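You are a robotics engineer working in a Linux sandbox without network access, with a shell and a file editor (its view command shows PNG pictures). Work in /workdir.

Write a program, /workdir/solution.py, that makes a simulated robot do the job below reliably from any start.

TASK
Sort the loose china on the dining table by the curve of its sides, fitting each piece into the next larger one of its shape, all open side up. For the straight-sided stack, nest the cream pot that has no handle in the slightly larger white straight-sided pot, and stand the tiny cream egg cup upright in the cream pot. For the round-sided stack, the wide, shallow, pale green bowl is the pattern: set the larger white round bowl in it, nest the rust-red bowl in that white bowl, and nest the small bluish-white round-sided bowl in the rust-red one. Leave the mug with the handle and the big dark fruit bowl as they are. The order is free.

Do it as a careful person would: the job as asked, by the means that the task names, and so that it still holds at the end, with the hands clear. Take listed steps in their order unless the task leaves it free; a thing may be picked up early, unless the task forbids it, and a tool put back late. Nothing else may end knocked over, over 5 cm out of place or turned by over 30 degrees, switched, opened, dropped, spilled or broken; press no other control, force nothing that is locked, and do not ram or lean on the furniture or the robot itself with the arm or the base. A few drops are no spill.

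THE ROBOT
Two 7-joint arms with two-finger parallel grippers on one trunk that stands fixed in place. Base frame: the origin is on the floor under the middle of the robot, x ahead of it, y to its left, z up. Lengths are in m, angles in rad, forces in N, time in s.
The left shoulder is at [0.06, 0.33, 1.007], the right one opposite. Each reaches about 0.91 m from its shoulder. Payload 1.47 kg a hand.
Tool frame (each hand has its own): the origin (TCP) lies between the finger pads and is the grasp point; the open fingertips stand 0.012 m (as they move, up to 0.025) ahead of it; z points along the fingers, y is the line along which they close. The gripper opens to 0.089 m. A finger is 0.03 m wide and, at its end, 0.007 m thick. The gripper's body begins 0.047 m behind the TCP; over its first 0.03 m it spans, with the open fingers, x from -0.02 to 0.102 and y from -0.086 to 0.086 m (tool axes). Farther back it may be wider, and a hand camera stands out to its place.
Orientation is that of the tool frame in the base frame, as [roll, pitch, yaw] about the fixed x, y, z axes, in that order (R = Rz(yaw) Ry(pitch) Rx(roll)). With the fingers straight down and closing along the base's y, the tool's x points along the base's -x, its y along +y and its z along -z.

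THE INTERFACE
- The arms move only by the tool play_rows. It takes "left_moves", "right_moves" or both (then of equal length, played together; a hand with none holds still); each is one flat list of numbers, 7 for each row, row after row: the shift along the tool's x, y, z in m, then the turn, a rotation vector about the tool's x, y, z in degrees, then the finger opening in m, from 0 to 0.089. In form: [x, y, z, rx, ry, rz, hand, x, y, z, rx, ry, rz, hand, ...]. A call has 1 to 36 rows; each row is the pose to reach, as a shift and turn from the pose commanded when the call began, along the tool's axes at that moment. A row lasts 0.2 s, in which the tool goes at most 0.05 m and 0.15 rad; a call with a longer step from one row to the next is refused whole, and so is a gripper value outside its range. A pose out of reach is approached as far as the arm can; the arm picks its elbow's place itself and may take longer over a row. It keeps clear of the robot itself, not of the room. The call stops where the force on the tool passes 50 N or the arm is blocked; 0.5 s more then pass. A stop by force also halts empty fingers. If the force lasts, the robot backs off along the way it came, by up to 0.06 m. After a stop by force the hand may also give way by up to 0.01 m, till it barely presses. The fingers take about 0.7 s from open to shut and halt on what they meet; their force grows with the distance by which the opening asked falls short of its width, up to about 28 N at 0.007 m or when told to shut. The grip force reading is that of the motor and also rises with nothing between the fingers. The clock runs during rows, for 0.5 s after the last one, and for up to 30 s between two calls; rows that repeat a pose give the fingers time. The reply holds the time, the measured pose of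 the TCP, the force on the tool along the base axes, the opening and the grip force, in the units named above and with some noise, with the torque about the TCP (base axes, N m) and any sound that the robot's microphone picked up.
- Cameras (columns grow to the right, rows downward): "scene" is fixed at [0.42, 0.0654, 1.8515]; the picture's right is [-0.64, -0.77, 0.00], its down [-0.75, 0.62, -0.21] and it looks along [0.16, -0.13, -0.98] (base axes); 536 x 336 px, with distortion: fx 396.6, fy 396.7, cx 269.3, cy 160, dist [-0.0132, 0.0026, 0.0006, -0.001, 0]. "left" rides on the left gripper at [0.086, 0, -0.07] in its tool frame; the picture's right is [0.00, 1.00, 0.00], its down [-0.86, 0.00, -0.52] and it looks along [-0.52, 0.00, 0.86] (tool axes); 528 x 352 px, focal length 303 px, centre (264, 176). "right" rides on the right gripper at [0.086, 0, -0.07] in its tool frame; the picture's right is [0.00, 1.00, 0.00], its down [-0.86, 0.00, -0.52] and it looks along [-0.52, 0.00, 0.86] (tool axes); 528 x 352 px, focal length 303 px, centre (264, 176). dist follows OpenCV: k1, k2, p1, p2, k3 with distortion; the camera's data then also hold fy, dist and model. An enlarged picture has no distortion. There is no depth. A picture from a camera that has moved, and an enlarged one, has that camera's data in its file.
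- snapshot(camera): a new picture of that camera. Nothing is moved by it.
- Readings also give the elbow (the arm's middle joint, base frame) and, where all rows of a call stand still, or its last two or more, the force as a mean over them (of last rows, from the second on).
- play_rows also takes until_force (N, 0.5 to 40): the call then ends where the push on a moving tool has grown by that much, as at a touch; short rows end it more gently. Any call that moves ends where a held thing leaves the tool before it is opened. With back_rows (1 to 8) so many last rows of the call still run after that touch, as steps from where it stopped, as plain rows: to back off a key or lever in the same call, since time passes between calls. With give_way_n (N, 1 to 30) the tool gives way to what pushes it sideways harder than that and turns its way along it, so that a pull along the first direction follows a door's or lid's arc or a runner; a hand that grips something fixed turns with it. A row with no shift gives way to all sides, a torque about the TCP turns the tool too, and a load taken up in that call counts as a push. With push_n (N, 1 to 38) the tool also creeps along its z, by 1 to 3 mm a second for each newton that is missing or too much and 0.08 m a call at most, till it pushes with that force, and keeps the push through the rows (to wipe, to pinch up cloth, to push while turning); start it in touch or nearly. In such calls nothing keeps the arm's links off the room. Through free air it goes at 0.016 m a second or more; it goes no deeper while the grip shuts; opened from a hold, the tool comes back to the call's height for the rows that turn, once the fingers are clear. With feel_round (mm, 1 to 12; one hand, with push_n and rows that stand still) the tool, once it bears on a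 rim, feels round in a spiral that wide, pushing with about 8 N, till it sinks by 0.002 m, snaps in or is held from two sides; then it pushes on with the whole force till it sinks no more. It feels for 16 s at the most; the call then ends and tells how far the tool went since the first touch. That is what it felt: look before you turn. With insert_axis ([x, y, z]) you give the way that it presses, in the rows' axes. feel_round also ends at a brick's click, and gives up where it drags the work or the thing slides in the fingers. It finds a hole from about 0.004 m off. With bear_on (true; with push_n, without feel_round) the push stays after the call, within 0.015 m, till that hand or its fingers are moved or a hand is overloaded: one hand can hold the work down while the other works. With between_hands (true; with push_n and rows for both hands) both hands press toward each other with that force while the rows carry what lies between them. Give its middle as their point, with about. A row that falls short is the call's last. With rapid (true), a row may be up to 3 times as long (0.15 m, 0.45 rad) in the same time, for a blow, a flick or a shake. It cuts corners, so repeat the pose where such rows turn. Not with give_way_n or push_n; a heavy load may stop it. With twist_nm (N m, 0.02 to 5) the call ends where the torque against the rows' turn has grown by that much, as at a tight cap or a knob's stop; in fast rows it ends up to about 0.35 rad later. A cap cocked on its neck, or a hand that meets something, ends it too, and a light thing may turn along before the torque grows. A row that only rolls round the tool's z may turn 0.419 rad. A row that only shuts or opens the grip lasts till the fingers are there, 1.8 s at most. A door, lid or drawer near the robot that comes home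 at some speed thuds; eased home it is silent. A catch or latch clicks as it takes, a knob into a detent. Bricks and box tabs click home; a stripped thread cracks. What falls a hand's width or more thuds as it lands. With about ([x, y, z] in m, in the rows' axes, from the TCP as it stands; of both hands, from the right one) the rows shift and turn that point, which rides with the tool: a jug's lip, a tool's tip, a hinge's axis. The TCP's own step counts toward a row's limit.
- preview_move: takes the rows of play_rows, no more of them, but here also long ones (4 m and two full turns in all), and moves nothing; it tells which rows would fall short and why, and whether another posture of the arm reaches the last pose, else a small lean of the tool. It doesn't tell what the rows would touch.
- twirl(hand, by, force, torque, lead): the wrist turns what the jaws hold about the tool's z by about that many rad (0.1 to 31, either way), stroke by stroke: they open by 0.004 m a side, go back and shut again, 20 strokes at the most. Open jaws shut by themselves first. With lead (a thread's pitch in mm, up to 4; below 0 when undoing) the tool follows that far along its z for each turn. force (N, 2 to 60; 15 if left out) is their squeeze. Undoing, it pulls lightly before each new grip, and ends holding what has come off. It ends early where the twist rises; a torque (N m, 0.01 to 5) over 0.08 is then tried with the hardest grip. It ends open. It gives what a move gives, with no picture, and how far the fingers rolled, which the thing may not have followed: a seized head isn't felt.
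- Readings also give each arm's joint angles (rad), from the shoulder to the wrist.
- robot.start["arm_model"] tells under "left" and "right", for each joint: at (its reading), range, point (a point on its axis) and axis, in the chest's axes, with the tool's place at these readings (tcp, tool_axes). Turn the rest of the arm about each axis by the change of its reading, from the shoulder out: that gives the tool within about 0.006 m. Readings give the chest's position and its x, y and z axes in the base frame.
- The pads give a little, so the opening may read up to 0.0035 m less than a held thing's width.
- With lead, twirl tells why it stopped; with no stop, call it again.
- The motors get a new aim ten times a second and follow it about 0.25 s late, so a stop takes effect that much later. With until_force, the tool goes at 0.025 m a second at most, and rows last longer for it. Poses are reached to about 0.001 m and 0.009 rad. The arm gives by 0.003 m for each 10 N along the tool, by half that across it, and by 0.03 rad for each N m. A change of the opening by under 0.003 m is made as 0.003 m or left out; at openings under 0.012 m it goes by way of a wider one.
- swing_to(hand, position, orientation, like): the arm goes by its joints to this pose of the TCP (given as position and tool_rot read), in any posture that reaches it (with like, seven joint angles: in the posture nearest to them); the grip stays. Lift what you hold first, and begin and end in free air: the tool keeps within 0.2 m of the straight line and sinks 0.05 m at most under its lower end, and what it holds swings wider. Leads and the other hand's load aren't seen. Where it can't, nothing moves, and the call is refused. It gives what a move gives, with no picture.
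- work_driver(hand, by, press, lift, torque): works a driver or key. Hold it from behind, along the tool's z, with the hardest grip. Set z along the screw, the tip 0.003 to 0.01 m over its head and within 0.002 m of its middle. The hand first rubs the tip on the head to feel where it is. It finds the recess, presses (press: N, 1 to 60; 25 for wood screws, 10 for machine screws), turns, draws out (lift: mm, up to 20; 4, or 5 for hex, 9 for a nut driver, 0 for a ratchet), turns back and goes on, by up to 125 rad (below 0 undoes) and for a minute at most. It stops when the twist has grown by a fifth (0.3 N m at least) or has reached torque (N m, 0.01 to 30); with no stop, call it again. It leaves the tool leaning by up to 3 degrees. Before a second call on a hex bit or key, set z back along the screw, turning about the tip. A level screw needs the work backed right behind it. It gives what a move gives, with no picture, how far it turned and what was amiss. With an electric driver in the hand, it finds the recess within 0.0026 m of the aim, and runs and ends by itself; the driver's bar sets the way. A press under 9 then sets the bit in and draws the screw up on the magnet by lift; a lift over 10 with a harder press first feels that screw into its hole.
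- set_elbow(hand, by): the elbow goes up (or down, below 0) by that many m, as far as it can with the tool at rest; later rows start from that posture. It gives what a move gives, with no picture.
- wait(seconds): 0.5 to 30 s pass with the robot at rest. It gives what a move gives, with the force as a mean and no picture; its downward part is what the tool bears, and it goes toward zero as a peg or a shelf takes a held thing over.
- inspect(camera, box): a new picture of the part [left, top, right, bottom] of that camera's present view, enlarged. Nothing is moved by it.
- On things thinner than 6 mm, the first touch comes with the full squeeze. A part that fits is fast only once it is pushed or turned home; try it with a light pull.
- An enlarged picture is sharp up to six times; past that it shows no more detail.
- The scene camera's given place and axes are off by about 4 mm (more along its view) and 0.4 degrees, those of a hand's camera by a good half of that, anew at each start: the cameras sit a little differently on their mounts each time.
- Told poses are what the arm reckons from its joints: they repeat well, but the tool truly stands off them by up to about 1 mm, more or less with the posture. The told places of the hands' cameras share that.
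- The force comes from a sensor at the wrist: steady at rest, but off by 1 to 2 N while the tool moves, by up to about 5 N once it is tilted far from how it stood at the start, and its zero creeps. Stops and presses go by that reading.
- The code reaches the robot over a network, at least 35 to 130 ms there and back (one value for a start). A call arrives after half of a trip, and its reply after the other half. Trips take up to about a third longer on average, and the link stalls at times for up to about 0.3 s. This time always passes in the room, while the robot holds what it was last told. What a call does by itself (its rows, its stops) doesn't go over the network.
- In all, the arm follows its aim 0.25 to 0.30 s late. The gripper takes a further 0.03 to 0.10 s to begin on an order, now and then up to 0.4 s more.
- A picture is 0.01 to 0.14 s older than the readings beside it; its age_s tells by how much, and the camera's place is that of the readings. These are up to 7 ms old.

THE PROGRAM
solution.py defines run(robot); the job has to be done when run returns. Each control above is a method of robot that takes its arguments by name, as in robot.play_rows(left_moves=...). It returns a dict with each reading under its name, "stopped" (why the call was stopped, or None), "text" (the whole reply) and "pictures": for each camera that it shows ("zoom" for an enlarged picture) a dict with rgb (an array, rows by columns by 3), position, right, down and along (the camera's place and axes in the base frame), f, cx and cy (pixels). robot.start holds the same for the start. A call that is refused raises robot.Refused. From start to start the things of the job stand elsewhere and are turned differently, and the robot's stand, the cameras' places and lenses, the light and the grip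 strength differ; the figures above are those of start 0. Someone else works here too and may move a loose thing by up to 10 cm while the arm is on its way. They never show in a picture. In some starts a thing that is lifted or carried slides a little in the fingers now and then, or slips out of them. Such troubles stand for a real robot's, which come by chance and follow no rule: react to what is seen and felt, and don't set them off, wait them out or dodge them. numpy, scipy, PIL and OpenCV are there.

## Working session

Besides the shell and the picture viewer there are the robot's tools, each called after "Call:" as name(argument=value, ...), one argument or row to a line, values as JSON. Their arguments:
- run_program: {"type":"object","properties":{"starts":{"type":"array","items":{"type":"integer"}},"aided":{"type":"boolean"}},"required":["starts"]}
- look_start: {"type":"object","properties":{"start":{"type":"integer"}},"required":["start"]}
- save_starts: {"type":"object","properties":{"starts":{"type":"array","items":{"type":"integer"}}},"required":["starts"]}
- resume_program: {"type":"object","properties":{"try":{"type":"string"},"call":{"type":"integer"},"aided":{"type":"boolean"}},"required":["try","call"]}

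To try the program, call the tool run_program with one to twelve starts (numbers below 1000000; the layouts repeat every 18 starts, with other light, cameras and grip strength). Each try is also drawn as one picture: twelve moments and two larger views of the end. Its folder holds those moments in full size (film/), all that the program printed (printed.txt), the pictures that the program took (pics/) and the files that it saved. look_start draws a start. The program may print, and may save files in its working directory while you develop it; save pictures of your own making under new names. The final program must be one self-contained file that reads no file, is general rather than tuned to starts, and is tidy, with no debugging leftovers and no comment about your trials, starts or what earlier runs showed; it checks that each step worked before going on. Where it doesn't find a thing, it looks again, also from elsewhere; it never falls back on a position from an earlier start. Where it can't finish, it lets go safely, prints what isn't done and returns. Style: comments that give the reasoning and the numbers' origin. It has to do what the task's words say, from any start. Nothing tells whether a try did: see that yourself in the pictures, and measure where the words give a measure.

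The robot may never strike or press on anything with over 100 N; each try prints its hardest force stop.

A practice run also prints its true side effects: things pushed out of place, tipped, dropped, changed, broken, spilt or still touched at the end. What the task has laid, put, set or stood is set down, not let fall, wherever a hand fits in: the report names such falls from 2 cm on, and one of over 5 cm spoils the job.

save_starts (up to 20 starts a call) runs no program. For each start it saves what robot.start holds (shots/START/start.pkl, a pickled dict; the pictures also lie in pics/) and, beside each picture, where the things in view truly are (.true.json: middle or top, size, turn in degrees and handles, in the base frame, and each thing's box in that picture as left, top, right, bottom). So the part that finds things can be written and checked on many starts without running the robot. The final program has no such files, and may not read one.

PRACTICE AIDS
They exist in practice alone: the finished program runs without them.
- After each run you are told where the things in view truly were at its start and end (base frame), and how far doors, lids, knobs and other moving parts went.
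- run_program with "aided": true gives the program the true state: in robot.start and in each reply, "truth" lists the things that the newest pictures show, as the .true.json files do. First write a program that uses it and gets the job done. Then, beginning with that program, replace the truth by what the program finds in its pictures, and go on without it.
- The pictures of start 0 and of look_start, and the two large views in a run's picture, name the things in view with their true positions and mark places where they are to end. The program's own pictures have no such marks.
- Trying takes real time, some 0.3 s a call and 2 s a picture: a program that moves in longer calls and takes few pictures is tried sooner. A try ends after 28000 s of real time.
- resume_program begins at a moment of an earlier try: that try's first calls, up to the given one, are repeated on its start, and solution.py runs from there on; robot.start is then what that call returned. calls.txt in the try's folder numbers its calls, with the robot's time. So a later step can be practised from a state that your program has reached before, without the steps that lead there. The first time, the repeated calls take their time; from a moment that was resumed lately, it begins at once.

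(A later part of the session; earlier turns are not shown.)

Call:
run_program(
  starts=[420,421,422,423,424,425,426,427,428,429,430,431],
  aided=true,
)

```text
start 420: the program ran to its end; ended at 423 s after 264 calls; force stops 0; side effects: none; picture: runs/041_start420/film.png
truly, at the start (base frame, m): sugar pot middle [0.575, -0.054, 0.788], turned 111.0 degrees; sugar basin1 top [0.748, -0.071, 0.765], turned -3.0 degrees; egg cup middle [0.54, 0.054, 0.784], turned 163.0 degrees; counter sugar top [0.575, -0.054, 0.765], turned 111.0 degrees; cereal bowl middle [0.569, -0.207, 0.788], turned -175.0 degrees; pasta bowl4 top [0.81, 0.11, 0.767], turned 90.0 degrees; soup bowl middle [0.596, 0.203, 0.791], turned 165.0 degrees; cereal bowl4 top [0.569, -0.207, 0.767], turned -175.0 degrees; dessert dish middle [0.827, -0.325, 0.784], turned -135.0 degrees; soup bowl3 top [0.596, 0.203, 0.767], turned 165.0 degrees
truly, at the end (base frame, m): sugar pot middle [0.749, -0.067, 0.793], turned 23.0 degrees; sugar basin1 top [0.747, -0.072, 0.765], turned -3.0 degrees; egg cup middle [0.749, -0.074, 0.794], turned -126.0 degrees; counter sugar top [0.749, -0.067, 0.77], turned 23.0 degrees; cereal bowl middle [0.569, -0.207, 0.788], turned -175.0 degrees; pasta bowl4 top [0.81, 0.11, 0.767], turned 90.0 degrees; soup bowl middle [0.596, 0.203, 0.791], turned 165.0 degrees; cereal bowl4 top [0.569, -0.207, 0.767], turned -175.0 degrees; dessert dish middle [0.827, -0.325, 0.784], turned -135.0 degrees; soup bowl3 top [0.596, 0.203, 0.767], turned 165.0 degrees; sugar basin middle [0.747, -0.072, 0.79], turned -3.0 degrees; pasta bowl middle [0.81, 0.11, 0.783], turned 90.0 degrees; pepper mill middle [1.01, -0.25, 0.85], turned 90.0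 degrees; salt shaker middle [0.95, -0.33, 0.804], turned 90.0 degrees; orange middle [1.059, -0.014, 0.8]; fruit bowl middle [1.05, 0.0, 0.791], turned 90.0 degrees
truly, parts that move: right dining table drawer slides from 0 (shut) to 605 (open) mm: 0 at the start, 0 to 0 on the way, 0 at the end
] true tilt 0
     SURVEYfit #261 small bluish-white bowl at [ 0.828 -0.325  0.807] moved [-1.  -0.5  1.2] tilt 0.7 score 0.65 seen 1.00 err [ 1.2 -0.6  0.2] true tilt 1
   #263 t423.1 play_ r 22r p[0.7129, -0.0782, 0.9543] F[1.0, 0.0, 0.3] q[-0.3, 1.1, 1.4, 1.2, -1.2, 1.3, -1.1] op 0.0887 0.1 | [0.749, -0.074, 0.794] tilt 0 z [0.77, 0.818] 
     fit #264 egg cup at [ 0.75  -0.074  0.82 ] moved [ 0.3 -0.5  1.4] tilt 0.3 score 0.80 seen 1.00 err [0.6 0.2 2.4] true tilt 0
     fit #264 cream pot at [ 0.75  -0.068  0.821] moved [-0.   5.6  0.9] tilt 0.3 score 0.78 seen 1.00 err [ 0.7 -1.1  0.4] true tilt 0
     fit #264 white pot at [ 0.748 -0.072  0.82 ] moved [-1.7 -3.6 -0.3] tilt 0.1 score 0.70 seen 1.00 err [ 0.9  0.4 -0.3] true tilt 0
RESULT True
robot t 423.1 calls 264 cpu 81 real 972

start 421: the program ran to its end; ended at 344 s after 242 calls; force stops 0; side effects: none; picture: runs/041_start421/film.png
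truly, at the start (base frame, m): sugar pot middle [0.536, -0.048, 0.788], turned 92.0 degrees; sugar basin1 top [0.806, -0.127, 0.765], turned 26.0 degrees; egg cup middle [0.674, -0.084, 0.784], turned -73.0 degrees; counter sugar top [0.536, -0.048, 0.765], turned 92.0 degrees; cereal bowl middle [0.63, -0.23, 0.788], turned 90.0 degrees; pasta bowl4 top [0.81, 0.11, 0.767], turned 90.0 degrees; soup bowl middle [0.61, 0.21, 0.791], turned 90.0 degrees; cereal bowl4 top [0.63, -0.23, 0.767], turned 90.0 degrees; dessert dish middle [0.793, -0.297, 0.784], turned -80.0 degrees; soup bowl3 top [0.61, 0.21, 0.767], turned 90.0 degrees
truly, at the end (base frame, m): sugar pot middle [0.803, -0.133, 0.793], turned 64.0 degrees; sugar basin1 top [0.804, -0.133, 0.765], turned 26.0 degrees; egg cup middle [0.805, -0.127, 0.794], turned -111.0 degrees; counter sugar top [0.803, -0.133, 0.77], turned 64.0 degrees; cereal bowl middle [0.63, -0.23, 0.788], turned 90.0 degrees; pasta bowl4 top [0.81, 0.111, 0.767], turned 90.0 degrees; soup bowl middle [0.61, 0.21, 0.791], turned 90.0 degrees; cereal bowl4 top [0.63, -0.23, 0.767], turned 90.0 degrees; dessert dish middle [0.793, -0.297, 0.784], turned -80.0 degrees; soup bowl3 top [0.61, 0.21, 0.767], turned 90.0 degrees; sugar basin middle [0.804, -0.133, 0.79], turned 26.0 degrees; pasta bowl middle [0.81, 0.111, 0.783], turned 90.0 degrees; pepper mill middle [1.01, -0.25, 0.85], turned 90.0 degrees; salt shaker middle [0.95, -0.33, 0.804], turned 90.0 degrees; napkin middle [0.679, -0.448, 0.761], its own corners [[0.818, -0.585, 0.761], [0.808, -0.31, 0.76], [0.541, -0.311, 0.766], [0.541, -0.589, 0.761]], 99% lying open; orange middle [1.059, -0.014, 0.8]
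truly, parts that move: right dining table drawer slides from 0 (shut) to 605 (open) mm: 0 at the start, 0 to 0 on the way, 0 at the end
 tilt 0
     SURVEYfit #239 small bluish-white bowl at [ 0.793 -0.298  0.806] moved [-0.1 -1.5  0.4] tilt 0.1 score 0.61 seen 1.00 err [-0.  -0.7 -0.6] true tilt 1
   #241 t344.4 play_ r 17r p[0.7395, -0.1389, 0.9428] F[-0.4, -0.3, -0.4] q[-0.6, 1.0, 1.3, 1.5, -1.3, 0.9, -0.1] op 0.0887 0.1 | [0.805, -0.127, 0.794] tilt 0 z [0.77, 0.818] 
     fit #242 egg cup at [ 0.805 -0.128  0.82 ] moved [-0.5  0.3  1.2] tilt 0.6 score 0.79 seen 1.00 err [ 0.4 -1.   2. ] true tilt 0
     fit #242 cream pot at [ 0.804 -0.135  0.821] moved [-1.6 -6.7  0.9] tilt 0.2 score 0.78 seen 1.00 err [ 0.6 -1.7  0.4] true tilt 0
     fit #242 white pot at [ 0.804 -0.134  0.819] moved [ 0.4  1.  -0.6] tilt 0.2 score 0.72 seen 1.00 err [-0.1 -0.6 -0.6] true tilt 0
RESULT True
robot t 344.4 calls 242 cpu 78 real 807

start 422: the program ran to its end; ended at 288 s after 196 calls; force stops 0; side effects: none; picture: runs/041_start422/film.png
truly, at the start (base frame, m): sugar pot middle [0.645, -0.161, 0.788], turned -2.0 degrees; sugar basin1 top [0.825, -0.181, 0.765], turned -108.0 degrees; egg cup middle [0.596, -0.081, 0.784], turned 0.0 degrees; counter sugar top [0.645, -0.161, 0.765], turned -2.0 degrees; cereal bowl middle [0.63, -0.33, 0.788], turned 90.0 degrees; pasta bowl4 top [0.81, 0.01, 0.767], turned 90.0 degrees; soup bowl middle [0.573, 0.069, 0.791], turned -124.0 degrees; cereal bowl4 top [0.63, -0.33, 0.767], turned 90.0 degrees; dessert dish middle [0.801, -0.379, 0.783], turned 180.0 degrees; soup bowl3 top [0.573, 0.069, 0.767], turned -124.0 degrees
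truly, at the end (base frame, m): sugar pot middle [0.828, -0.178, 0.793], turned 39.0 degrees; sugar basin1 top [0.828, -0.18, 0.765], turned -107.0 degrees; egg cup middle [0.831, -0.18, 0.794], turned -78.0 degrees; counter sugar top [0.828, -0.178, 0.77], turned 39.0 degrees; cereal bowl middle [0.63, -0.33, 0.788], turned 90.0 degrees; pasta bowl4 top [0.81, 0.01, 0.767], turned 90.0 degrees; soup bowl middle [0.573, 0.069, 0.791], turned -124.0 degrees; cereal bowl4 top [0.63, -0.33, 0.767], turned 90.0 degrees; dessert dish middle [0.801, -0.379, 0.783], turned 180.0 degrees; soup bowl3 top [0.573, 0.069, 0.767], turned -124.0 degrees; sugar basin middle [0.828, -0.18, 0.79], turned -107.0 degrees; pasta bowl middle [0.81, 0.01, 0.783], turned 90.0 degrees; pepper mill middle [1.01, -0.35, 0.85], turned 90.0 degrees; orange middle [1.059, -0.114, 0.8]; salt shaker middle [0.95, -0.43, 0.804], turned 90.0 degrees; fruit bowl middle [1.05, -0.1, 0.791], turned 90.0 degrees
truly, parts that move: right dining table drawer slides from 0 (shut) to 605 (open) mm: 0 at the start, 0 to 0 on the way, 0 at the end; left dining table drawer slides from 0 (shut) to 605 (open) mm: 0 at the start, 0 to 0 on the way, 0 at the end
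.9] true tilt 0
     SURVEYfit #193 small bluish-white bowl at [ 0.8   -0.377  0.806] moved [-1.1 -0.1 -0.4] tilt 0.1 score 0.69 seen 1.00 err [-0.5  2.2 -0.4] true tilt 0
   #195 t288.2 play_ r 16r p[0.7676, -0.1864, 0.9412] F[0.3, -0.1, -0.2] q[-0.6, 1.0, 1.3, 1.5, -1.3, 0.9, -0.1] op 0.0888 0.0 | [0.831, -0.18, 0.794] tilt 0 z [0.77, 0.818] 
     fit #196 egg cup at [ 0.832 -0.179  0.82 ] moved [-0.2 -0.5  1.4] tilt 0.2 score 0.75 seen 1.00 err [1.3 1.1 2.4] true tilt 0
     fit #196 cream pot at [ 0.829 -0.177  0.821] moved [-2.8  1.6  1. ] tilt 0.2 score 0.73 seen 1.00 err [1.5 0.7 0.5] true tilt 0
     fit #196 white pot at [ 0.829 -0.178  0.82 ] moved [-0.4 -0.7 -0.4] tilt 0.1 score 0.69 seen 1.00 err [ 1.1  2.1 -0.4] true tilt 0
RESULT True
robot t 288.2 calls 196 cpu 73 real 716

start 423: the program ran to its end; ended at 522 s after 302 calls; force stops 0; side effects: none; picture: runs/041_start423/film.png
truly, at the start (base frame, m): sugar pot middle [0.592, -0.082, 0.788], turned -116.0 degrees; sugar basin1 top [0.744, -0.079, 0.765], turned -92.0 degrees; egg cup middle [0.525, 0.019, 0.784], turned 10.0 degrees; counter sugar top [0.592, -0.082, 0.765], turned -116.0 degrees; cereal bowl middle [0.63, -0.23, 0.788], turned 90.0 degrees; pasta bowl4 top [0.81, 0.11, 0.767], turned 90.0 degrees; soup bowl middle [0.566, 0.189, 0.791], turned 2.0 degrees; cereal bowl4 top [0.63, -0.23, 0.767], turned 90.0 degrees; dessert dish middle [0.817, -0.255, 0.783], turned -37.0 degrees; soup bowl3 top [0.566, 0.189, 0.767], turned 2.0 degrees; sugar basin middle [0.744, -0.079, 0.79], turned -92.0 degrees; pasta bowl middle [0.81, 0.11, 0.783], turned 90.0 degrees
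truly, at the end (base frame, m): sugar pot middle [0.741, -0.084, 0.793], turned -32.0 degrees; sugar basin1 top [0.738, -0.081, 0.765], turned -93.0 degrees; egg cup middle [0.742, -0.079, 0.794], turned -174.0 degrees; counter sugar top [0.741, -0.084, 0.77], turned -32.0 degrees; cereal bowl middle [0.63, -0.23, 0.788], turned 90.0 degrees; pasta bowl4 top [0.81, 0.11, 0.767], turned 90.0 degrees; soup bowl middle [0.564, 0.191, 0.791], turned -3.0 degrees; cereal bowl4 top [0.63, -0.23, 0.767], turned 90.0 degrees; dessert dish middle [0.817, -0.255, 0.783], turned -37.0 degrees; soup bowl3 top [0.564, 0.191, 0.767], turned -3.0 degrees; sugar basin middle [0.738, -0.081, 0.79], turned -93.0 degrees; pasta bowl middle [0.81, 0.11, 0.783], turned 90.0 degrees; pepper mill middle [1.01, -0.25, 0.85], turned 90.0 degrees; salt shaker middle [0.95, -0.33, 0.804], turned 90.0 degrees; orange middle [1.059, -0.014, 0.8]; fruit bowl middle [1.05, 0.0, 0.791], turned 90.0 degrees
truly, parts that move: right dining table drawer slides from 0 (shut) to 605 (open) mm: 0 at the start, 0 to 0 on the way, 0 at the end; left dining table drawer slides from 0 (shut) to 605 (open) mm: 0 at the start, 0 to 0 on the way, 0 at the end
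ue tilt 0
     SURVEYfit #299 small bluish-white bowl at [ 0.817 -0.255  0.807] moved [ 0.4 -1.3  0.5] tilt 0.4 score 0.67 seen 1.00 err [ 0.5 -0.1  0.5] true tilt 0
   #301 t521.7 play_ r 22r p[0.7056, -0.0845, 0.9552] F[-0.1, 0.3, -0.9] q[-0.4, 1.1, 1.4, 1.3, -1.2, 1.3, -1.1] op 0.0888 0.1 | [0.742, -0.079, 0.794] tilt 0 z [0.77, 0.818] 
     fit #302 egg cup at [ 0.742 -0.079  0.821] moved [-0.3  0.1  1.6] tilt 0.4 score 0.80 seen 1.00 err [0.  0.3 2.7] true tilt 0
     fit #302 cream pot at [ 0.742 -0.085  0.821] moved [ 0.3 -6.1  1. ] tilt 0.2 score 0.73 seen 1.00 err [ 1.3 -0.8  0.5] true tilt 0
     fit #302 white pot at [ 0.738 -0.081  0.82 ] moved [-4.   3.3 -0.3] tilt 0.1 score 0.71 seen 1.00 err [ 0.2 -0.4 -0.3] true tilt 0
RESULT True
robot t 521.7 calls 302 cpu 122 real 1246

start 424: the program ran to its end; ended at 574 s after 314 calls; force stops 0; side effects: none; picture: runs/041_start424/film.png
truly, at the start (base frame, m): sugar pot middle [0.578, -0.012, 0.788], turned -23.0 degrees; sugar basin1 top [0.812, -0.059, 0.765], turned 45.0 degrees; egg cup middle [0.576, 0.123, 0.784], turned 180.0 degrees; counter sugar top [0.578, -0.012, 0.765], turned -23.0 degrees; cereal bowl middle [0.555, -0.18, 0.788], turned 90.0 degrees; pasta bowl4 top [0.81, 0.16, 0.767], turned 90.0 degrees; soup bowl middle [0.596, 0.24, 0.791], turned 94.0 degrees; cereal bowl4 top [0.555, -0.18, 0.767], turned 90.0 degrees; dessert dish middle [0.795, -0.21, 0.783], turned 16.0 degrees; soup bowl3 top [0.596, 0.24, 0.767], turned 94.0 degrees
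truly, at the end (base frame, m): sugar pot middle [0.812, -0.056, 0.793], turned 36.0 degrees; sugar basin1 top [0.81, -0.055, 0.765], turned 45.0 degrees; egg cup middle [0.815, -0.053, 0.794], turned 80.0 degrees; counter sugar top [0.812, -0.056, 0.77], turned 36.0 degrees; cereal bowl middle [0.555, -0.18, 0.788], turned 90.0 degrees; pasta bowl4 top [0.81, 0.16, 0.767], turned 90.0 degrees; soup bowl middle [0.596, 0.24, 0.791], turned 94.0 degrees; dessert dish middle [0.795, -0.21, 0.783], turned 16.0 degrees; soup bowl3 top [0.596, 0.24, 0.767], turned 94.0 degrees; sugar basin middle [0.81, -0.055, 0.79], turned 45.0 degrees; pasta bowl middle [0.81, 0.16, 0.783], turned 90.0 degrees; pepper mill middle [1.01, -0.2, 0.85], turned 90.0 degrees; salt shaker middle [0.95, -0.28, 0.804], turned 90.0 degrees; orange middle [1.059, 0.036, 0.8]; fruit bowl middle [1.05, 0.05, 0.791], turned 90.0 degrees; napkin middle [0.679, -0.398, 0.761], its own corners [[0.818, -0.535, 0.761], [0.808, -0.26, 0.762], [0.541, -0.261, 0.766], [0.541, -0.539, 0.761]], 99% lying open
truly, parts that move: right dining table drawer slides from 0 (shut) to 605 (open) mm: 0 at the start, 0 to 0 on the way, 0 at the end
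ue tilt 0
     SURVEYfit #311 small bluish-white bowl at [ 0.794 -0.21   0.806] moved [-0.4  0.2  0.2] tilt 0.2 score 0.63 seen 1.00 err [-1.3 -0.1  0.2] true tilt 0
   #313 t574.2 play_ r 19r p[0.7569, -0.0821, 0.9422] F[0.3, 0.1, 0.7] q[-0.3, 0.9, 1.0, 1.4, -1.0, 0.8, 1.3] op 0.0888 0.0 | [0.815, -0.053, 0.794] tilt 0 z [0.77, 0.818] 
     fit #314 egg cup at [ 0.816 -0.054  0.82 ] moved [ 0.9 -0.8  1.2] tilt 0.6 score 0.79 seen 1.00 err [ 0.8 -1.2  1.9] true tilt 0
     fit #314 cream pot at [ 0.812 -0.056  0.821] moved [-3.1 -2.1  1.2] tilt 0.2 score 0.77 seen 1.00 err [ 0.5 -0.3  0.7] true tilt 0
     fit #314 white pot at [ 0.811 -0.056  0.821] moved [-1.9  0.4  0.6] tilt 0.1 score 0.72 seen 1.00 err [ 0.6 -1.   0.6] true tilt 0
RESULT True
robot t 574.2 calls 314 cpu 160 real 1385

start 425: the program ran to its end; ended at 344 s after 208 calls; force stops 0; side effects: none; picture: runs/041_start425/film.png
truly, at the start (base frame, m): sugar pot middle [0.647, 0.037, 0.788], turned -173.0 degrees; sugar basin1 top [0.781, -0.007, 0.765], turned -155.0 degrees; egg cup middle [0.542, 0.145, 0.784], turned 148.0 degrees; counter sugar top [0.647, 0.037, 0.765], turned -173.0 degrees; cereal bowl middle [0.63, -0.13, 0.788], turned 90.0 degrees; pasta bowl4 top [0.81, 0.21, 0.767], turned 90.0 degrees; soup bowl middle [0.61, 0.31, 0.791], turned 90.0 degrees; cereal bowl4 top [0.63, -0.13, 0.767], turned 90.0 degrees; dessert dish middle [0.79, -0.14, 0.783], turned 88.0 degrees; soup bowl3 top [0.61, 0.31, 0.767], turned 90.0 degrees; sugar basin middle [0.781, -0.007, 0.79], turned -155.0 degrees; napkin middle [0.679, -0.348, 0.761], its own corners [[0.818, -0.485, 0.761], [0.808, -0.21, 0.762], [0.541, -0.211, 0.766], [0.541, -0.489, 0.761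]], 99% lying open
truly, at the end (base frame, m): sugar pot middle [0.78, -0.013, 0.793], turned 150.0 degrees; sugar basin1 top [0.784, -0.014, 0.765], turned -156.0 degrees; egg cup middle [0.788, -0.007, 0.794], turned 92.0 degrees; counter sugar top [0.78, -0.013, 0.77], turned 150.0 degrees; cereal bowl middle [0.63, -0.13, 0.788], turned 90.0 degrees; pasta bowl4 top [0.81, 0.21, 0.767], turned 90.0 degrees; soup bowl middle [0.61, 0.31, 0.791], turned 90.0 degrees; cereal bowl4 top [0.63, -0.13, 0.767], turned 90.0 degrees; dessert dish middle [0.79, -0.14, 0.783], turned 88.0 degrees; soup bowl3 top [0.61, 0.31, 0.767], turned 90.0 degrees; sugar basin middle [0.784, -0.014, 0.79], turned -156.0 degrees; pasta bowl middle [0.81, 0.21, 0.783], turned 90.0 degrees; salt shaker middle [0.95, -0.23, 0.804], turned 90.0 degrees; napkin middle [0.679, -0.348, 0.761], its own corners [[0.818, -0.485, 0.761], [0.808, -0.21, 0.762], [0.541, -0.211, 0.766], [0.541, -0.489, 0.761]], 99% lying open; fruit bowl middle [1.05, 0.1, 0.791], turned 90.0 degrees; mug middle [0.87, -0.381, 0.805], turned 90.0 degrees
truly, parts that move: right dining table drawer slides from 0 (shut) to 605 (open) mm: 0 at the start, 0 to 0 on the way, 0 at the end
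0.3] true tilt 0
     SURVEYfit #205 small bluish-white bowl at [ 0.79  -0.14   0.807] moved [ 0.1 -0.9  0.5] tilt 0.1 score 0.69 seen 1.00 err [ 0.3 -0.1  0.5] true tilt 0
   #207 t343.4 play_ r 19r p[0.7305, -0.0372, 0.9431] F[-0.5, 0.0, 0.3] q[-0.2, 0.8, 0.9, 1.4, -0.9, 0.7, 1.3] op 0.0888 0.1 | [0.788, -0.007, 0.794] tilt 0 z [0.77, 0.818] 
     fit #208 egg cup at [ 0.788 -0.008  0.82 ] moved [-0.4 -0.1  1. ] tilt 0.0 score 0.78 seen 1.00 err [-0.3 -0.5  2.2] true tilt 0
     fit #208 cream pot at [ 0.781 -0.013  0.821] moved [-6.9 -5.3  1. ] tilt 0.1 score 0.76 seen 1.00 err [0.8 0.3 0.5] true tilt 0
     fit #208 white pot at [ 0.785 -0.014  0.821] moved [ 3.7 -1.1  1. ] tilt 0.2 score 0.69 seen 1.00 err [0.5 0.2 1. ] true tilt 0
RESULT True
robot t 343.4 calls 208 cpu 80 real 800

start 426: the program ran to its end; ended at 687 s after 379 calls; force stops 0; side effects: sugar basin1 was pushed out of place; pasta bowl4 was pushed out of place; picture: runs/041_start426/film.png
truly, at the start (base frame, m): sugar pot middle [0.611, -0.113, 0.788], turned 107.0 degrees; sugar basin1 top [0.794, -0.13, 0.765], turned -2.0 degrees; egg cup middle [0.706, -0.024, 0.784], turned 139.0 degrees; counter sugar top [0.611, -0.113, 0.765], turned 107.0 degrees; cereal bowl middle [0.68, -0.28, 0.788], turned 90.0 degrees; pasta bowl4 top [0.86, 0.06, 0.767], turned 90.0 degrees; soup bowl middle [0.617, 0.106, 0.791], turned -168.0 degrees; cereal bowl4 top [0.68, -0.28, 0.767], turned 90.0 degrees; dessert dish middle [0.886, -0.345, 0.783], turned -97.0 degrees; soup bowl3 top [0.617, 0.106, 0.767], turned -168.0 degrees
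truly, at the end (base frame, m): sugar pot middle [0.789, -0.273, 0.793], turned -146.0 degrees; sugar basin1 top [0.792, -0.273, 0.765], turned 73.0 degrees; egg cup middle [0.792, -0.271, 0.794], turned 108.0 degrees; cereal bowl middle [0.624, -0.372, 0.788], turned 128.0 degrees; pasta bowl4 top [0.637, -0.197, 0.767], turned -12.0 degrees; soup bowl middle [0.613, 0.112, 0.791], turned -169.0 degrees; cereal bowl4 top [0.624, -0.372, 0.767], turned 128.0 degrees; dessert dish middle [0.886, -0.345, 0.783], turned -97.0 degrees; soup bowl3 top [0.613, 0.112, 0.767], turned -169.0 degrees; sugar basin middle [0.792, -0.273, 0.79], turned 73.0 degrees; pasta bowl middle [0.637, -0.197, 0.783], turned -12.0 degrees; napkin middle [0.728, -0.503, 0.762], its own corners [[0.868, -0.635, 0.761], [0.848, -0.358, 0.762], [0.585, -0.399, 0.771], [0.591, -0.639, 0.761]], 93% lying open; salt shaker middle [1.0, -0.38, 0.804], turned 90.0 degrees; pepper mill middle [1.06, -0.3, 0.85], turned 90.0 degrees; mug middle [0.92, -0.531, 0.805], turned 90.0 degrees; orange middle [1.109, -0.064, 0.8]
truly, parts that move: right dining table drawer slides from 0 (shut) to 605 (open) mm: 0 at the start, 0 to 0 on the way, 0 at the end; left dining table drawer slides from 0 (shut) to 605 (open) mm: 0 at the start, 0 to 0 on the way, 0 at the end
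 tilt 0
     SURVEYfit #376 small bluish-white bowl at [ 0.885 -0.343  0.806] moved [ 1.3 -0.6 -0.4] tilt 0.2 score 0.71 seen 1.00 err [-1.2  1.6 -0.4] true tilt 0
   #378 t686.5 play_ r 20r p[0.7543, -0.2656, 0.9525] F[-0.5, 0.4, 0.8] q[-0.6, 1.1, 1.4, 1.2, -1.2, 1.4, -1.1] op 0.0887 0.0 | [0.792, -0.271, 0.794] tilt 0 z [0.77, 0.818] 
     fit #379 egg cup at [ 0.791 -0.271  0.819] moved [ 0.  -0.5  1.2] tilt 0.7 score 0.80 seen 1.00 err [-1.   0.4  1.4] true tilt 0
     fit #379 cream pot at [ 0.788 -0.273  0.821] moved [-2.6 -2.   0.8] tilt 0.2 score 0.79 seen 1.00 err [-0.8  0.4  0.3] true tilt 0
     fit #379 white pot at [ 0.791 -0.273  0.821] moved [ 3.2 -0.8  0.6] tilt 0.2 score 0.75 seen 0.85 err [-0.5 -0.4  0.6] true tilt 0
RESULT True
robot t 686.5 calls 379 cpu 182 real 2122

start 427: the program ran to its end; ended at 1399 s after 705 calls; force stops 0; side effects: none; picture: runs/041_start427/film.png
truly, at the start (base frame, m): sugar pot middle [0.55, -0.083, 0.788], turned 53.0 degrees; sugar basin1 top [0.775, -0.169, 0.765], turned 179.0 degrees; egg cup middle [0.554, 0.044, 0.784], turned -6.0 degrees; counter sugar top [0.55, -0.083, 0.765], turned 53.0 degrees; cereal bowl middle [0.63, -0.23, 0.788], turned 90.0 degrees; pasta bowl4 top [0.81, 0.11, 0.767], turned 90.0 degrees; soup bowl middle [0.581, 0.207, 0.791], turned -173.0 degrees; cereal bowl4 top [0.63, -0.23, 0.767], turned 90.0 degrees; dessert dish middle [0.837, -0.315, 0.783], turned -50.0 degrees; soup bowl3 top [0.581, 0.207, 0.767], turned -173.0 degrees
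truly, at the end (base frame, m): sugar pot middle [0.774, -0.171, 0.793], turned -25.0 degrees; sugar basin1 top [0.77, -0.172, 0.765], turned 179.0 degrees; egg cup middle [0.697, -0.155, 0.782], turned 6.0 degrees; counter sugar top [0.774, -0.171, 0.77], turned -25.0 degrees; cereal bowl middle [0.63, -0.23, 0.788], turned 90.0 degrees; pasta bowl4 top [0.81, 0.11, 0.767], turned 90.0 degrees; soup bowl middle [0.581, 0.207, 0.791], turned -173.0 degrees; cereal bowl4 top [0.63, -0.23, 0.767], turned 90.0 degrees; dessert dish middle [0.837, -0.315, 0.783], turned -50.0 degrees; soup bowl3 top [0.581, 0.207, 0.767], turned -173.0 degrees; sugar basin middle [0.77, -0.172, 0.79], turned 179.0 degrees; pepper mill middle [1.01, -0.25, 0.85], turned 90.0 degrees; salt shaker middle [0.95, -0.33, 0.804], turned 90.0 degrees; pasta bowl middle [0.81, 0.11, 0.783], turned 90.0 degrees; napkin middle [0.679, -0.448, 0.761], its own corners [[0.818, -0.585, 0.761], [0.808, -0.31, 0.762], [0.541, -0.311, 0.766], [0.541, -0.589, 0.761]], 99% lying open; mug middle [0.87, -0.481, 0.805], turned 90.0 degrees
truly, parts that move: right dining table drawer slides from 0 (shut) to 605 (open) mm: 0 at the start, 0 to 0 on the way, 0 at the end
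een 1.00 err [0.1 0.3 2.1] true tilt 0
     fit #702 white pot at [ 0.77  -0.173  0.82 ] moved [-4.  -2.8 -0.1] tilt 0.1 score 0.69 seen 0.98 err [ 0.2 -1.3 -0.1] true tilt 0
   preview right hand would fall short: row 2, 3, 4, 5, 6, 7, 8 (row 2: the arm is stretched; short by 0.004 m and 0.087 rad; another posture of the arm reaches the last pose)
   preview right hand would fall short: row 3, 4, 5, 6, 7 (row 3: the arm is stretched; short by 0.035 m and 0.716 rad; another posture of the arm reaches the last pose)
   preview right hand would fall short: row 3, 4, 5, 6, 7 (row 3: the arm is stretched; short by 0.029 m and 0.593 rad; another posture of the arm reaches the last pose)
Setback: no arm can bring the egg cup to its place.
RESULT False
robot t 1392.1 calls 705 cpu 656 real 3652

start 428: the program ran to its end; ended at 284 s after 202 calls; force stops 0; side effects: none; picture: runs/041_start428/film.png
truly, at the start (base frame, m): sugar pot middle [0.632, -0.05, 0.788], turned 53.0 degrees; sugar basin1 top [0.807, -0.163, 0.765], turned 40.0 degrees; egg cup middle [0.526, -0.024, 0.784], turned -63.0 degrees; counter sugar top [0.632, -0.05, 0.765], turned 53.0 degrees; cereal bowl middle [0.63, -0.28, 0.788], turned 90.0 degrees; pasta bowl4 top [0.81, 0.06, 0.767], turned 90.0 degrees; soup bowl middle [0.594, 0.148, 0.791], turned -49.0 degrees; cereal bowl4 top [0.63, -0.28, 0.767], turned 90.0 degrees; dessert dish middle [0.8, -0.305, 0.783], turned -97.0 degrees; soup bowl3 top [0.594, 0.148, 0.767], turned -49.0 degrees
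truly, at the end (base frame, m): sugar pot middle [0.802, -0.157, 0.793], turned -21.0 degrees; sugar basin1 top [0.804, -0.16, 0.765], turned 41.0 degrees; egg cup middle [0.806, -0.16, 0.794], turned -1.0 degrees; counter sugar top [0.802, -0.157, 0.77], turned -21.0 degrees; cereal bowl middle [0.63, -0.28, 0.788], turned 90.0 degrees; pasta bowl4 top [0.81, 0.06, 0.767], turned 90.0 degrees; soup bowl middle [0.594, 0.148, 0.791], turned -49.0 degrees; dessert dish middle [0.8, -0.305, 0.783], turned -97.0 degrees; soup bowl3 top [0.594, 0.148, 0.767], turned -49.0 degrees; sugar basin middle [0.804, -0.16, 0.79], turned 41.0 degrees; pasta bowl middle [0.81, 0.06, 0.783], turned 90.0 degrees; pepper mill middle [1.01, -0.3, 0.85], turned 90.0 degrees; salt shaker middle [0.95, -0.38, 0.804], turned 90.0 degrees; orange middle [1.059, -0.064, 0.8]; fruit bowl middle [1.05, -0.05, 0.791], turned 90.0 degrees; napkin middle [0.679, -0.498, 0.761], its own corners [[0.818, -0.635, 0.761], [0.808, -0.36, 0.762], [0.541, -0.361, 0.766], [0.541, -0.639, 0.761]], 99% lying open
truly, parts that move: left dining table drawer slides from 0 (shut) to 605 (open) mm: 0 at the start, 0 to 0 on the way, 0 at the end
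 ] true tilt 0
     SURVEYfit #199 small bluish-white bowl at [ 0.799 -0.305  0.808] moved [ 0.6 -0.5  2.3] tilt 0.7 score 0.64 seen 1.00 err [-0.3 -0.   2.3] true tilt 0
   #201 t283.4 play_ r 16r p[0.7401, -0.168, 0.9437] F[0.5, 0.1, -1.2] q[-0.7, 1.0, 1.3, 1.6, -1.3, 0.9, -0.1] op 0.0887 0.0 | [0.806, -0.16, 0.794] tilt 0 z [0.77, 0.818] 
     fit #202 egg cup at [ 0.806 -0.159  0.821] moved [-0.1 -0.1  1.4] tilt 0.8 score 0.79 seen 1.00 err [0.5 1.1 2.8] true tilt 0
     fit #202 cream pot at [ 0.803 -0.158  0.821] moved [-3.2  1.4  0.9] tilt 0.1 score 0.78 seen 1.00 err [ 1.1 -0.7  0.4] true tilt 0
     fit #202 white pot at [ 0.804 -0.159  0.819] moved [ 0.7 -1.5 -0.6] tilt 0.1 score 0.70 seen 1.00 err [-0.3  0.8 -0.6] true tilt 0
RESULT True
robot t 283.4 calls 202 cpu 64 real 671

start 429: the program ran to its end; ended at 251 s after 170 calls; force stops 0; side effects: none; picture: runs/041_start429/film.png
truly, at the start (base frame, m): sugar pot middle [0.573, 0.015, 0.788], turned -113.0 degrees; sugar basin1 top [0.797, 0.006, 0.765], turned 140.0 degrees; egg cup middle [0.583, 0.131, 0.784], turned -76.0 degrees; counter sugar top [0.573, 0.015, 0.765], turned -113.0 degrees; cereal bowl middle [0.63, -0.13, 0.788], turned 90.0 degrees; pasta bowl4 top [0.81, 0.21, 0.767], turned 90.0 degrees; soup bowl middle [0.606, 0.26, 0.791], turned -80.0 degrees; cereal bowl4 top [0.63, -0.13, 0.767], turned 90.0 degrees; dessert dish middle [0.841, -0.209, 0.783], turned 57.0 degrees; soup bowl3 top [0.606, 0.26, 0.767], turned -80.0 degrees; napkin middle [0.679, -0.348, 0.761], its own corners [[0.818, -0.485, 0.761], [0.808, -0.21, 0.762], [0.541, -0.211, 0.766], [0.541, -0.489, 0.761]], 99% lying open
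truly, at the end (base frame, m): sugar pot middle [0.798, 0.0, 0.793], turned -105.0 degrees; sugar basin1 top [0.797, 0.003, 0.765], turned 141.0 degrees; egg cup middle [0.799, 0.01, 0.794], turned -137.0 degrees; counter sugar top [0.798, 0.0, 0.77], turned -105.0 degrees; cereal bowl middle [0.63, -0.131, 0.788], turned 90.0 degrees; pasta bowl4 top [0.81, 0.21, 0.767], turned 90.0 degrees; soup bowl middle [0.606, 0.26, 0.791], turned -80.0 degrees; cereal bowl4 top [0.63, -0.131, 0.767], turned 90.0 degrees; dessert dish middle [0.841, -0.209, 0.783], turned 57.0 degrees; sugar basin middle [0.797, 0.003, 0.79], turned 141.0 degrees; pasta bowl middle [0.81, 0.21, 0.783], turned 90.0 degrees; pepper mill middle [1.01, -0.15, 0.85], turned 90.0 degrees; orange middle [1.059, 0.086, 0.8]; fruit bowl middle [1.05, 0.1, 0.791], turned 90.0 degrees; salt shaker middle [0.95, -0.23, 0.804], turned 90.0 degrees; napkin middle [0.679, -0.348, 0.761], its own corners [[0.818, -0.485, 0.761], [0.808, -0.21, 0.762], [0.541, -0.211, 0.766], [0.541, -0.489, 0.761]], 99% lying open
truly, parts that move: right dining table drawer slides from 0 (shut) to 605 (open) mm: 0 at the start, 0 to 0 on the way, 0 at the end
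   0.3] tilt 0.6 score 0.61 seen 1.00 err [-1.  -2.9 -0.2] true tilt 0
     SURVEYfit #167 small bluish-white bowl at [ 0.839 -0.214  0.807] moved [2.1 0.1 0.9] tilt 0.5 score 0.66 seen 1.00 err [-1.7 -4.9  0.9] true tilt 0
   #169 t251.1 play_ l 19r p[0.7397, 0.0369, 0.942] F[-0.5, -0.4, -0.1] q[-0.2, 0.9, 1.0, 1.4, -1.0, 0.8, 1.3] op 0.0888 0.1 
     fit #170 egg cup at [0.799 0.008 0.82 ] moved [1.  2.8 0.9] tilt 0.4 score 0.78 seen 1.00 err [ 0.  -1.8  1.6] true tilt 0
     fit #170 cream pot at [ 0.798 -0.002  0.821] moved [-0.4 -9.9  0.9] tilt 0.1 score 0.75 seen 1.00 err [ 0.5 -1.8  0.4] true tilt 0
     fit #170 white pot at [0.797 0.001 0.819] moved [-1.5  2.8 -0.7] tilt 0.2 score 0.70 seen 1.00 err [-0.  -1.8 -0.7] true tilt 0
RESULT True
robot t 251.1 calls 170 cpu 62 real 613

start 430: the program ran to its end; ended at 295 s after 206 calls; force stops 0; side effects: none; picture: runs/041_start430/film.png
truly, at the start (base frame, m): sugar pot middle [0.562, -0.013, 0.788], turned -75.0 degrees; sugar basin1 top [0.787, -0.092, 0.765], turned 116.0 degrees; egg cup middle [0.549, 0.088, 0.784], turned 134.0 degrees; counter sugar top [0.562, -0.013, 0.765], turned -75.0 degrees; cereal bowl middle [0.63, -0.23, 0.788], turned 90.0 degrees; pasta bowl4 top [0.81, 0.11, 0.767], turned 90.0 degrees; soup bowl middle [0.61, 0.21, 0.791], turned 90.0 degrees; cereal bowl4 top [0.63, -0.23, 0.767], turned 90.0 degrees; dessert dish middle [0.816, -0.287, 0.783], turned -12.0 degrees; soup bowl3 top [0.61, 0.21, 0.767], turned 90.0 degrees
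truly, at the end (base frame, m): sugar pot middle [0.785, -0.097, 0.793], turned 147.0 degrees; sugar basin1 top [0.784, -0.092, 0.765], turned 118.0 degrees; egg cup middle [0.786, -0.094, 0.794], turned 76.0 degrees; counter sugar top [0.785, -0.097, 0.77], turned 147.0 degrees; cereal bowl middle [0.63, -0.23, 0.788], turned 90.0 degrees; pasta bowl4 top [0.81, 0.11, 0.767], turned 90.0 degrees; soup bowl middle [0.61, 0.21, 0.791], turned 90.0 degrees; cereal bowl4 top [0.63, -0.23, 0.767], turned 90.0 degrees; dessert dish middle [0.816, -0.287, 0.783], turned -12.0 degrees; soup bowl3 top [0.61, 0.21, 0.767], turned 90.0 degrees; sugar basin middle [0.784, -0.092, 0.79], turned 118.0 degrees; pasta bowl middle [0.81, 0.11, 0.783], turned 90.0 degrees; pepper mill middle [1.01, -0.25, 0.85], turned 90.0 degrees; salt shaker middle [0.95, -0.33, 0.804], turned 90.0 degrees; orange middle [1.059, -0.014, 0.8]; fruit bowl middle [1.05, 0.0, 0.791], turned 90.0 degrees
truly, parts that move: right dining table drawer slides from 0 (shut) to 605 (open) mm: 0 at the start, 0 to 0 on the way, 0 at the end
 tilt 0
     SURVEYfit #203 small bluish-white bowl at [ 0.83  -0.29   0.806] moved [ 1.3 -3.3 -0.1] tilt 0.1 score 0.67 seen 1.00 err [13.8 -2.7 -0.1] true tilt 0
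   #205 t294.8 play_ r 17r p[0.7386, -0.1235, 0.9401] F[-0.5, 0.0, 0.2] q[-0.5, 0.8, 1.0, 1.5, -1.0, 0.7, 1.3] op 0.0889 0.1 | [0.786, -0.094, 0.794] tilt 0 z [0.77, 0.818] 
     fit #206 egg cup at [ 0.787 -0.096  0.82 ] moved [-12.9   1.4   1.1] tilt 0.2 score 0.77 seen 1.00 err [ 0.9 -1.6  1.6] true tilt 0
     fit #206 cream pot at [ 0.786 -0.098  0.821] moved [-1.  -2.2  0.8] tilt 0.2 score 0.76 seen 1.00 err [ 0.9 -0.7  0.3] true tilt 0
     fit #206 white pot at [ 0.785 -0.094  0.821] moved [-0.4  4.   0.6] tilt 0.2 score 0.71 seen 1.00 err [ 1.5 -1.8  0.6] true tilt 0
RESULT True
robot t 294.8 calls 206 cpu 63 real 702

start 431: the program ran to its end; ended at 328 s after 229 calls; force stops 0; side effects: none; picture: runs/041_start431/film.png
truly, at the start (base frame, m): sugar pot middle [0.649, -0.075, 0.788], turned -177.0 degrees; sugar basin1 top [0.771, -0.178, 0.765], turned 103.0 degrees; egg cup middle [0.539, -0.019, 0.784], turned 118.0 degrees; counter sugar top [0.649, -0.075, 0.765], turned -177.0 degrees; cereal bowl middle [0.579, -0.28, 0.788], turned 109.0 degrees; pasta bowl4 top [0.81, 0.01, 0.767], turned 90.0 degrees; soup bowl middle [0.555, 0.105, 0.791], turned -91.0 degrees; cereal bowl4 top [0.579, -0.28, 0.767], turned 109.0 degrees; dessert dish middle [0.84, -0.421, 0.783], turned 117.0 degrees; soup bowl3 top [0.555, 0.105, 0.767], turned -91.0 degrees
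truly, at the end (base frame, m): sugar pot middle [0.768, -0.174, 0.793], turned -107.0 degrees; sugar basin1 top [0.771, -0.177, 0.765], turned 105.0 degrees; egg cup middle [0.771, -0.176, 0.794], turned 159.0 degrees; counter sugar top [0.768, -0.174, 0.77], turned -107.0 degrees; cereal bowl middle [0.579, -0.28, 0.788], turned 109.0 degrees; pasta bowl4 top [0.81, 0.011, 0.767], turned 90.0 degrees; soup bowl middle [0.555, 0.105, 0.791], turned -91.0 degrees; cereal bowl4 top [0.579, -0.28, 0.767], turned 109.0 degrees; dessert dish middle [0.84, -0.421, 0.783], turned 117.0 degrees; soup bowl3 top [0.555, 0.105, 0.767], turned -91.0 degrees; sugar basin middle [0.771, -0.177, 0.79], turned 105.0 degrees; pasta bowl middle [0.81, 0.011, 0.783], turned 90.0 degrees; pepper mill middle [1.01, -0.35, 0.85], turned 90.0 degrees; orange middle [1.059, -0.114, 0.8]; fruit bowl middle [1.05, -0.1, 0.791], turned 90.0 degrees; salt shaker middle [0.95, -0.43, 0.804], turned 90.0 degrees
truly, parts that move: left dining table drawer slides from 0 (shut) to 605 (open) mm: 0 at the start, 0 to 0 on the way, 0 at the end
.2] true tilt 0
     SURVEYfit #226 small bluish-white bowl at [ 0.833 -0.41   0.805] moved [ 1.   0.5 -0.9] tilt 0.4 score 0.63 seen 1.00 err [-6.5 10.9 -0.9] true tilt 0
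   #228 t328.0 play_ r 21r p[0.7278, -0.1676, 0.9519] F[0.0, 1.7, -0.3] q[-0.5, 1.1, 1.4, 1.3, -1.2, 1.3, -1.0] op 0.0889 0.1 | [0.771, -0.176, 0.794] tilt 0 z [0.77, 0.818] 
     fit #229 egg cup at [ 0.772 -0.175  0.82 ] moved [ 7.6 -9.   1.2] tilt 0.5 score 0.78 seen 1.00 err [1.1 1.2 2.1] true tilt 0
     fit #229 cream pot at [ 0.77  -0.174  0.821] moved [-2.2  1.2  1. ] tilt 0.2 score 0.78 seen 1.00 err [1.8 0.4 0.5] true tilt 0
     fit #229 white pot at [ 0.772 -0.177  0.819] moved [ 2.6 -3.2 -0.9] tilt 0.3 score 0.67 seen 1.00 err [ 1.2  0.4 -0.9] true tilt 0
RESULT True
robot t 328.0 calls 229 cpu 69 real 776
```

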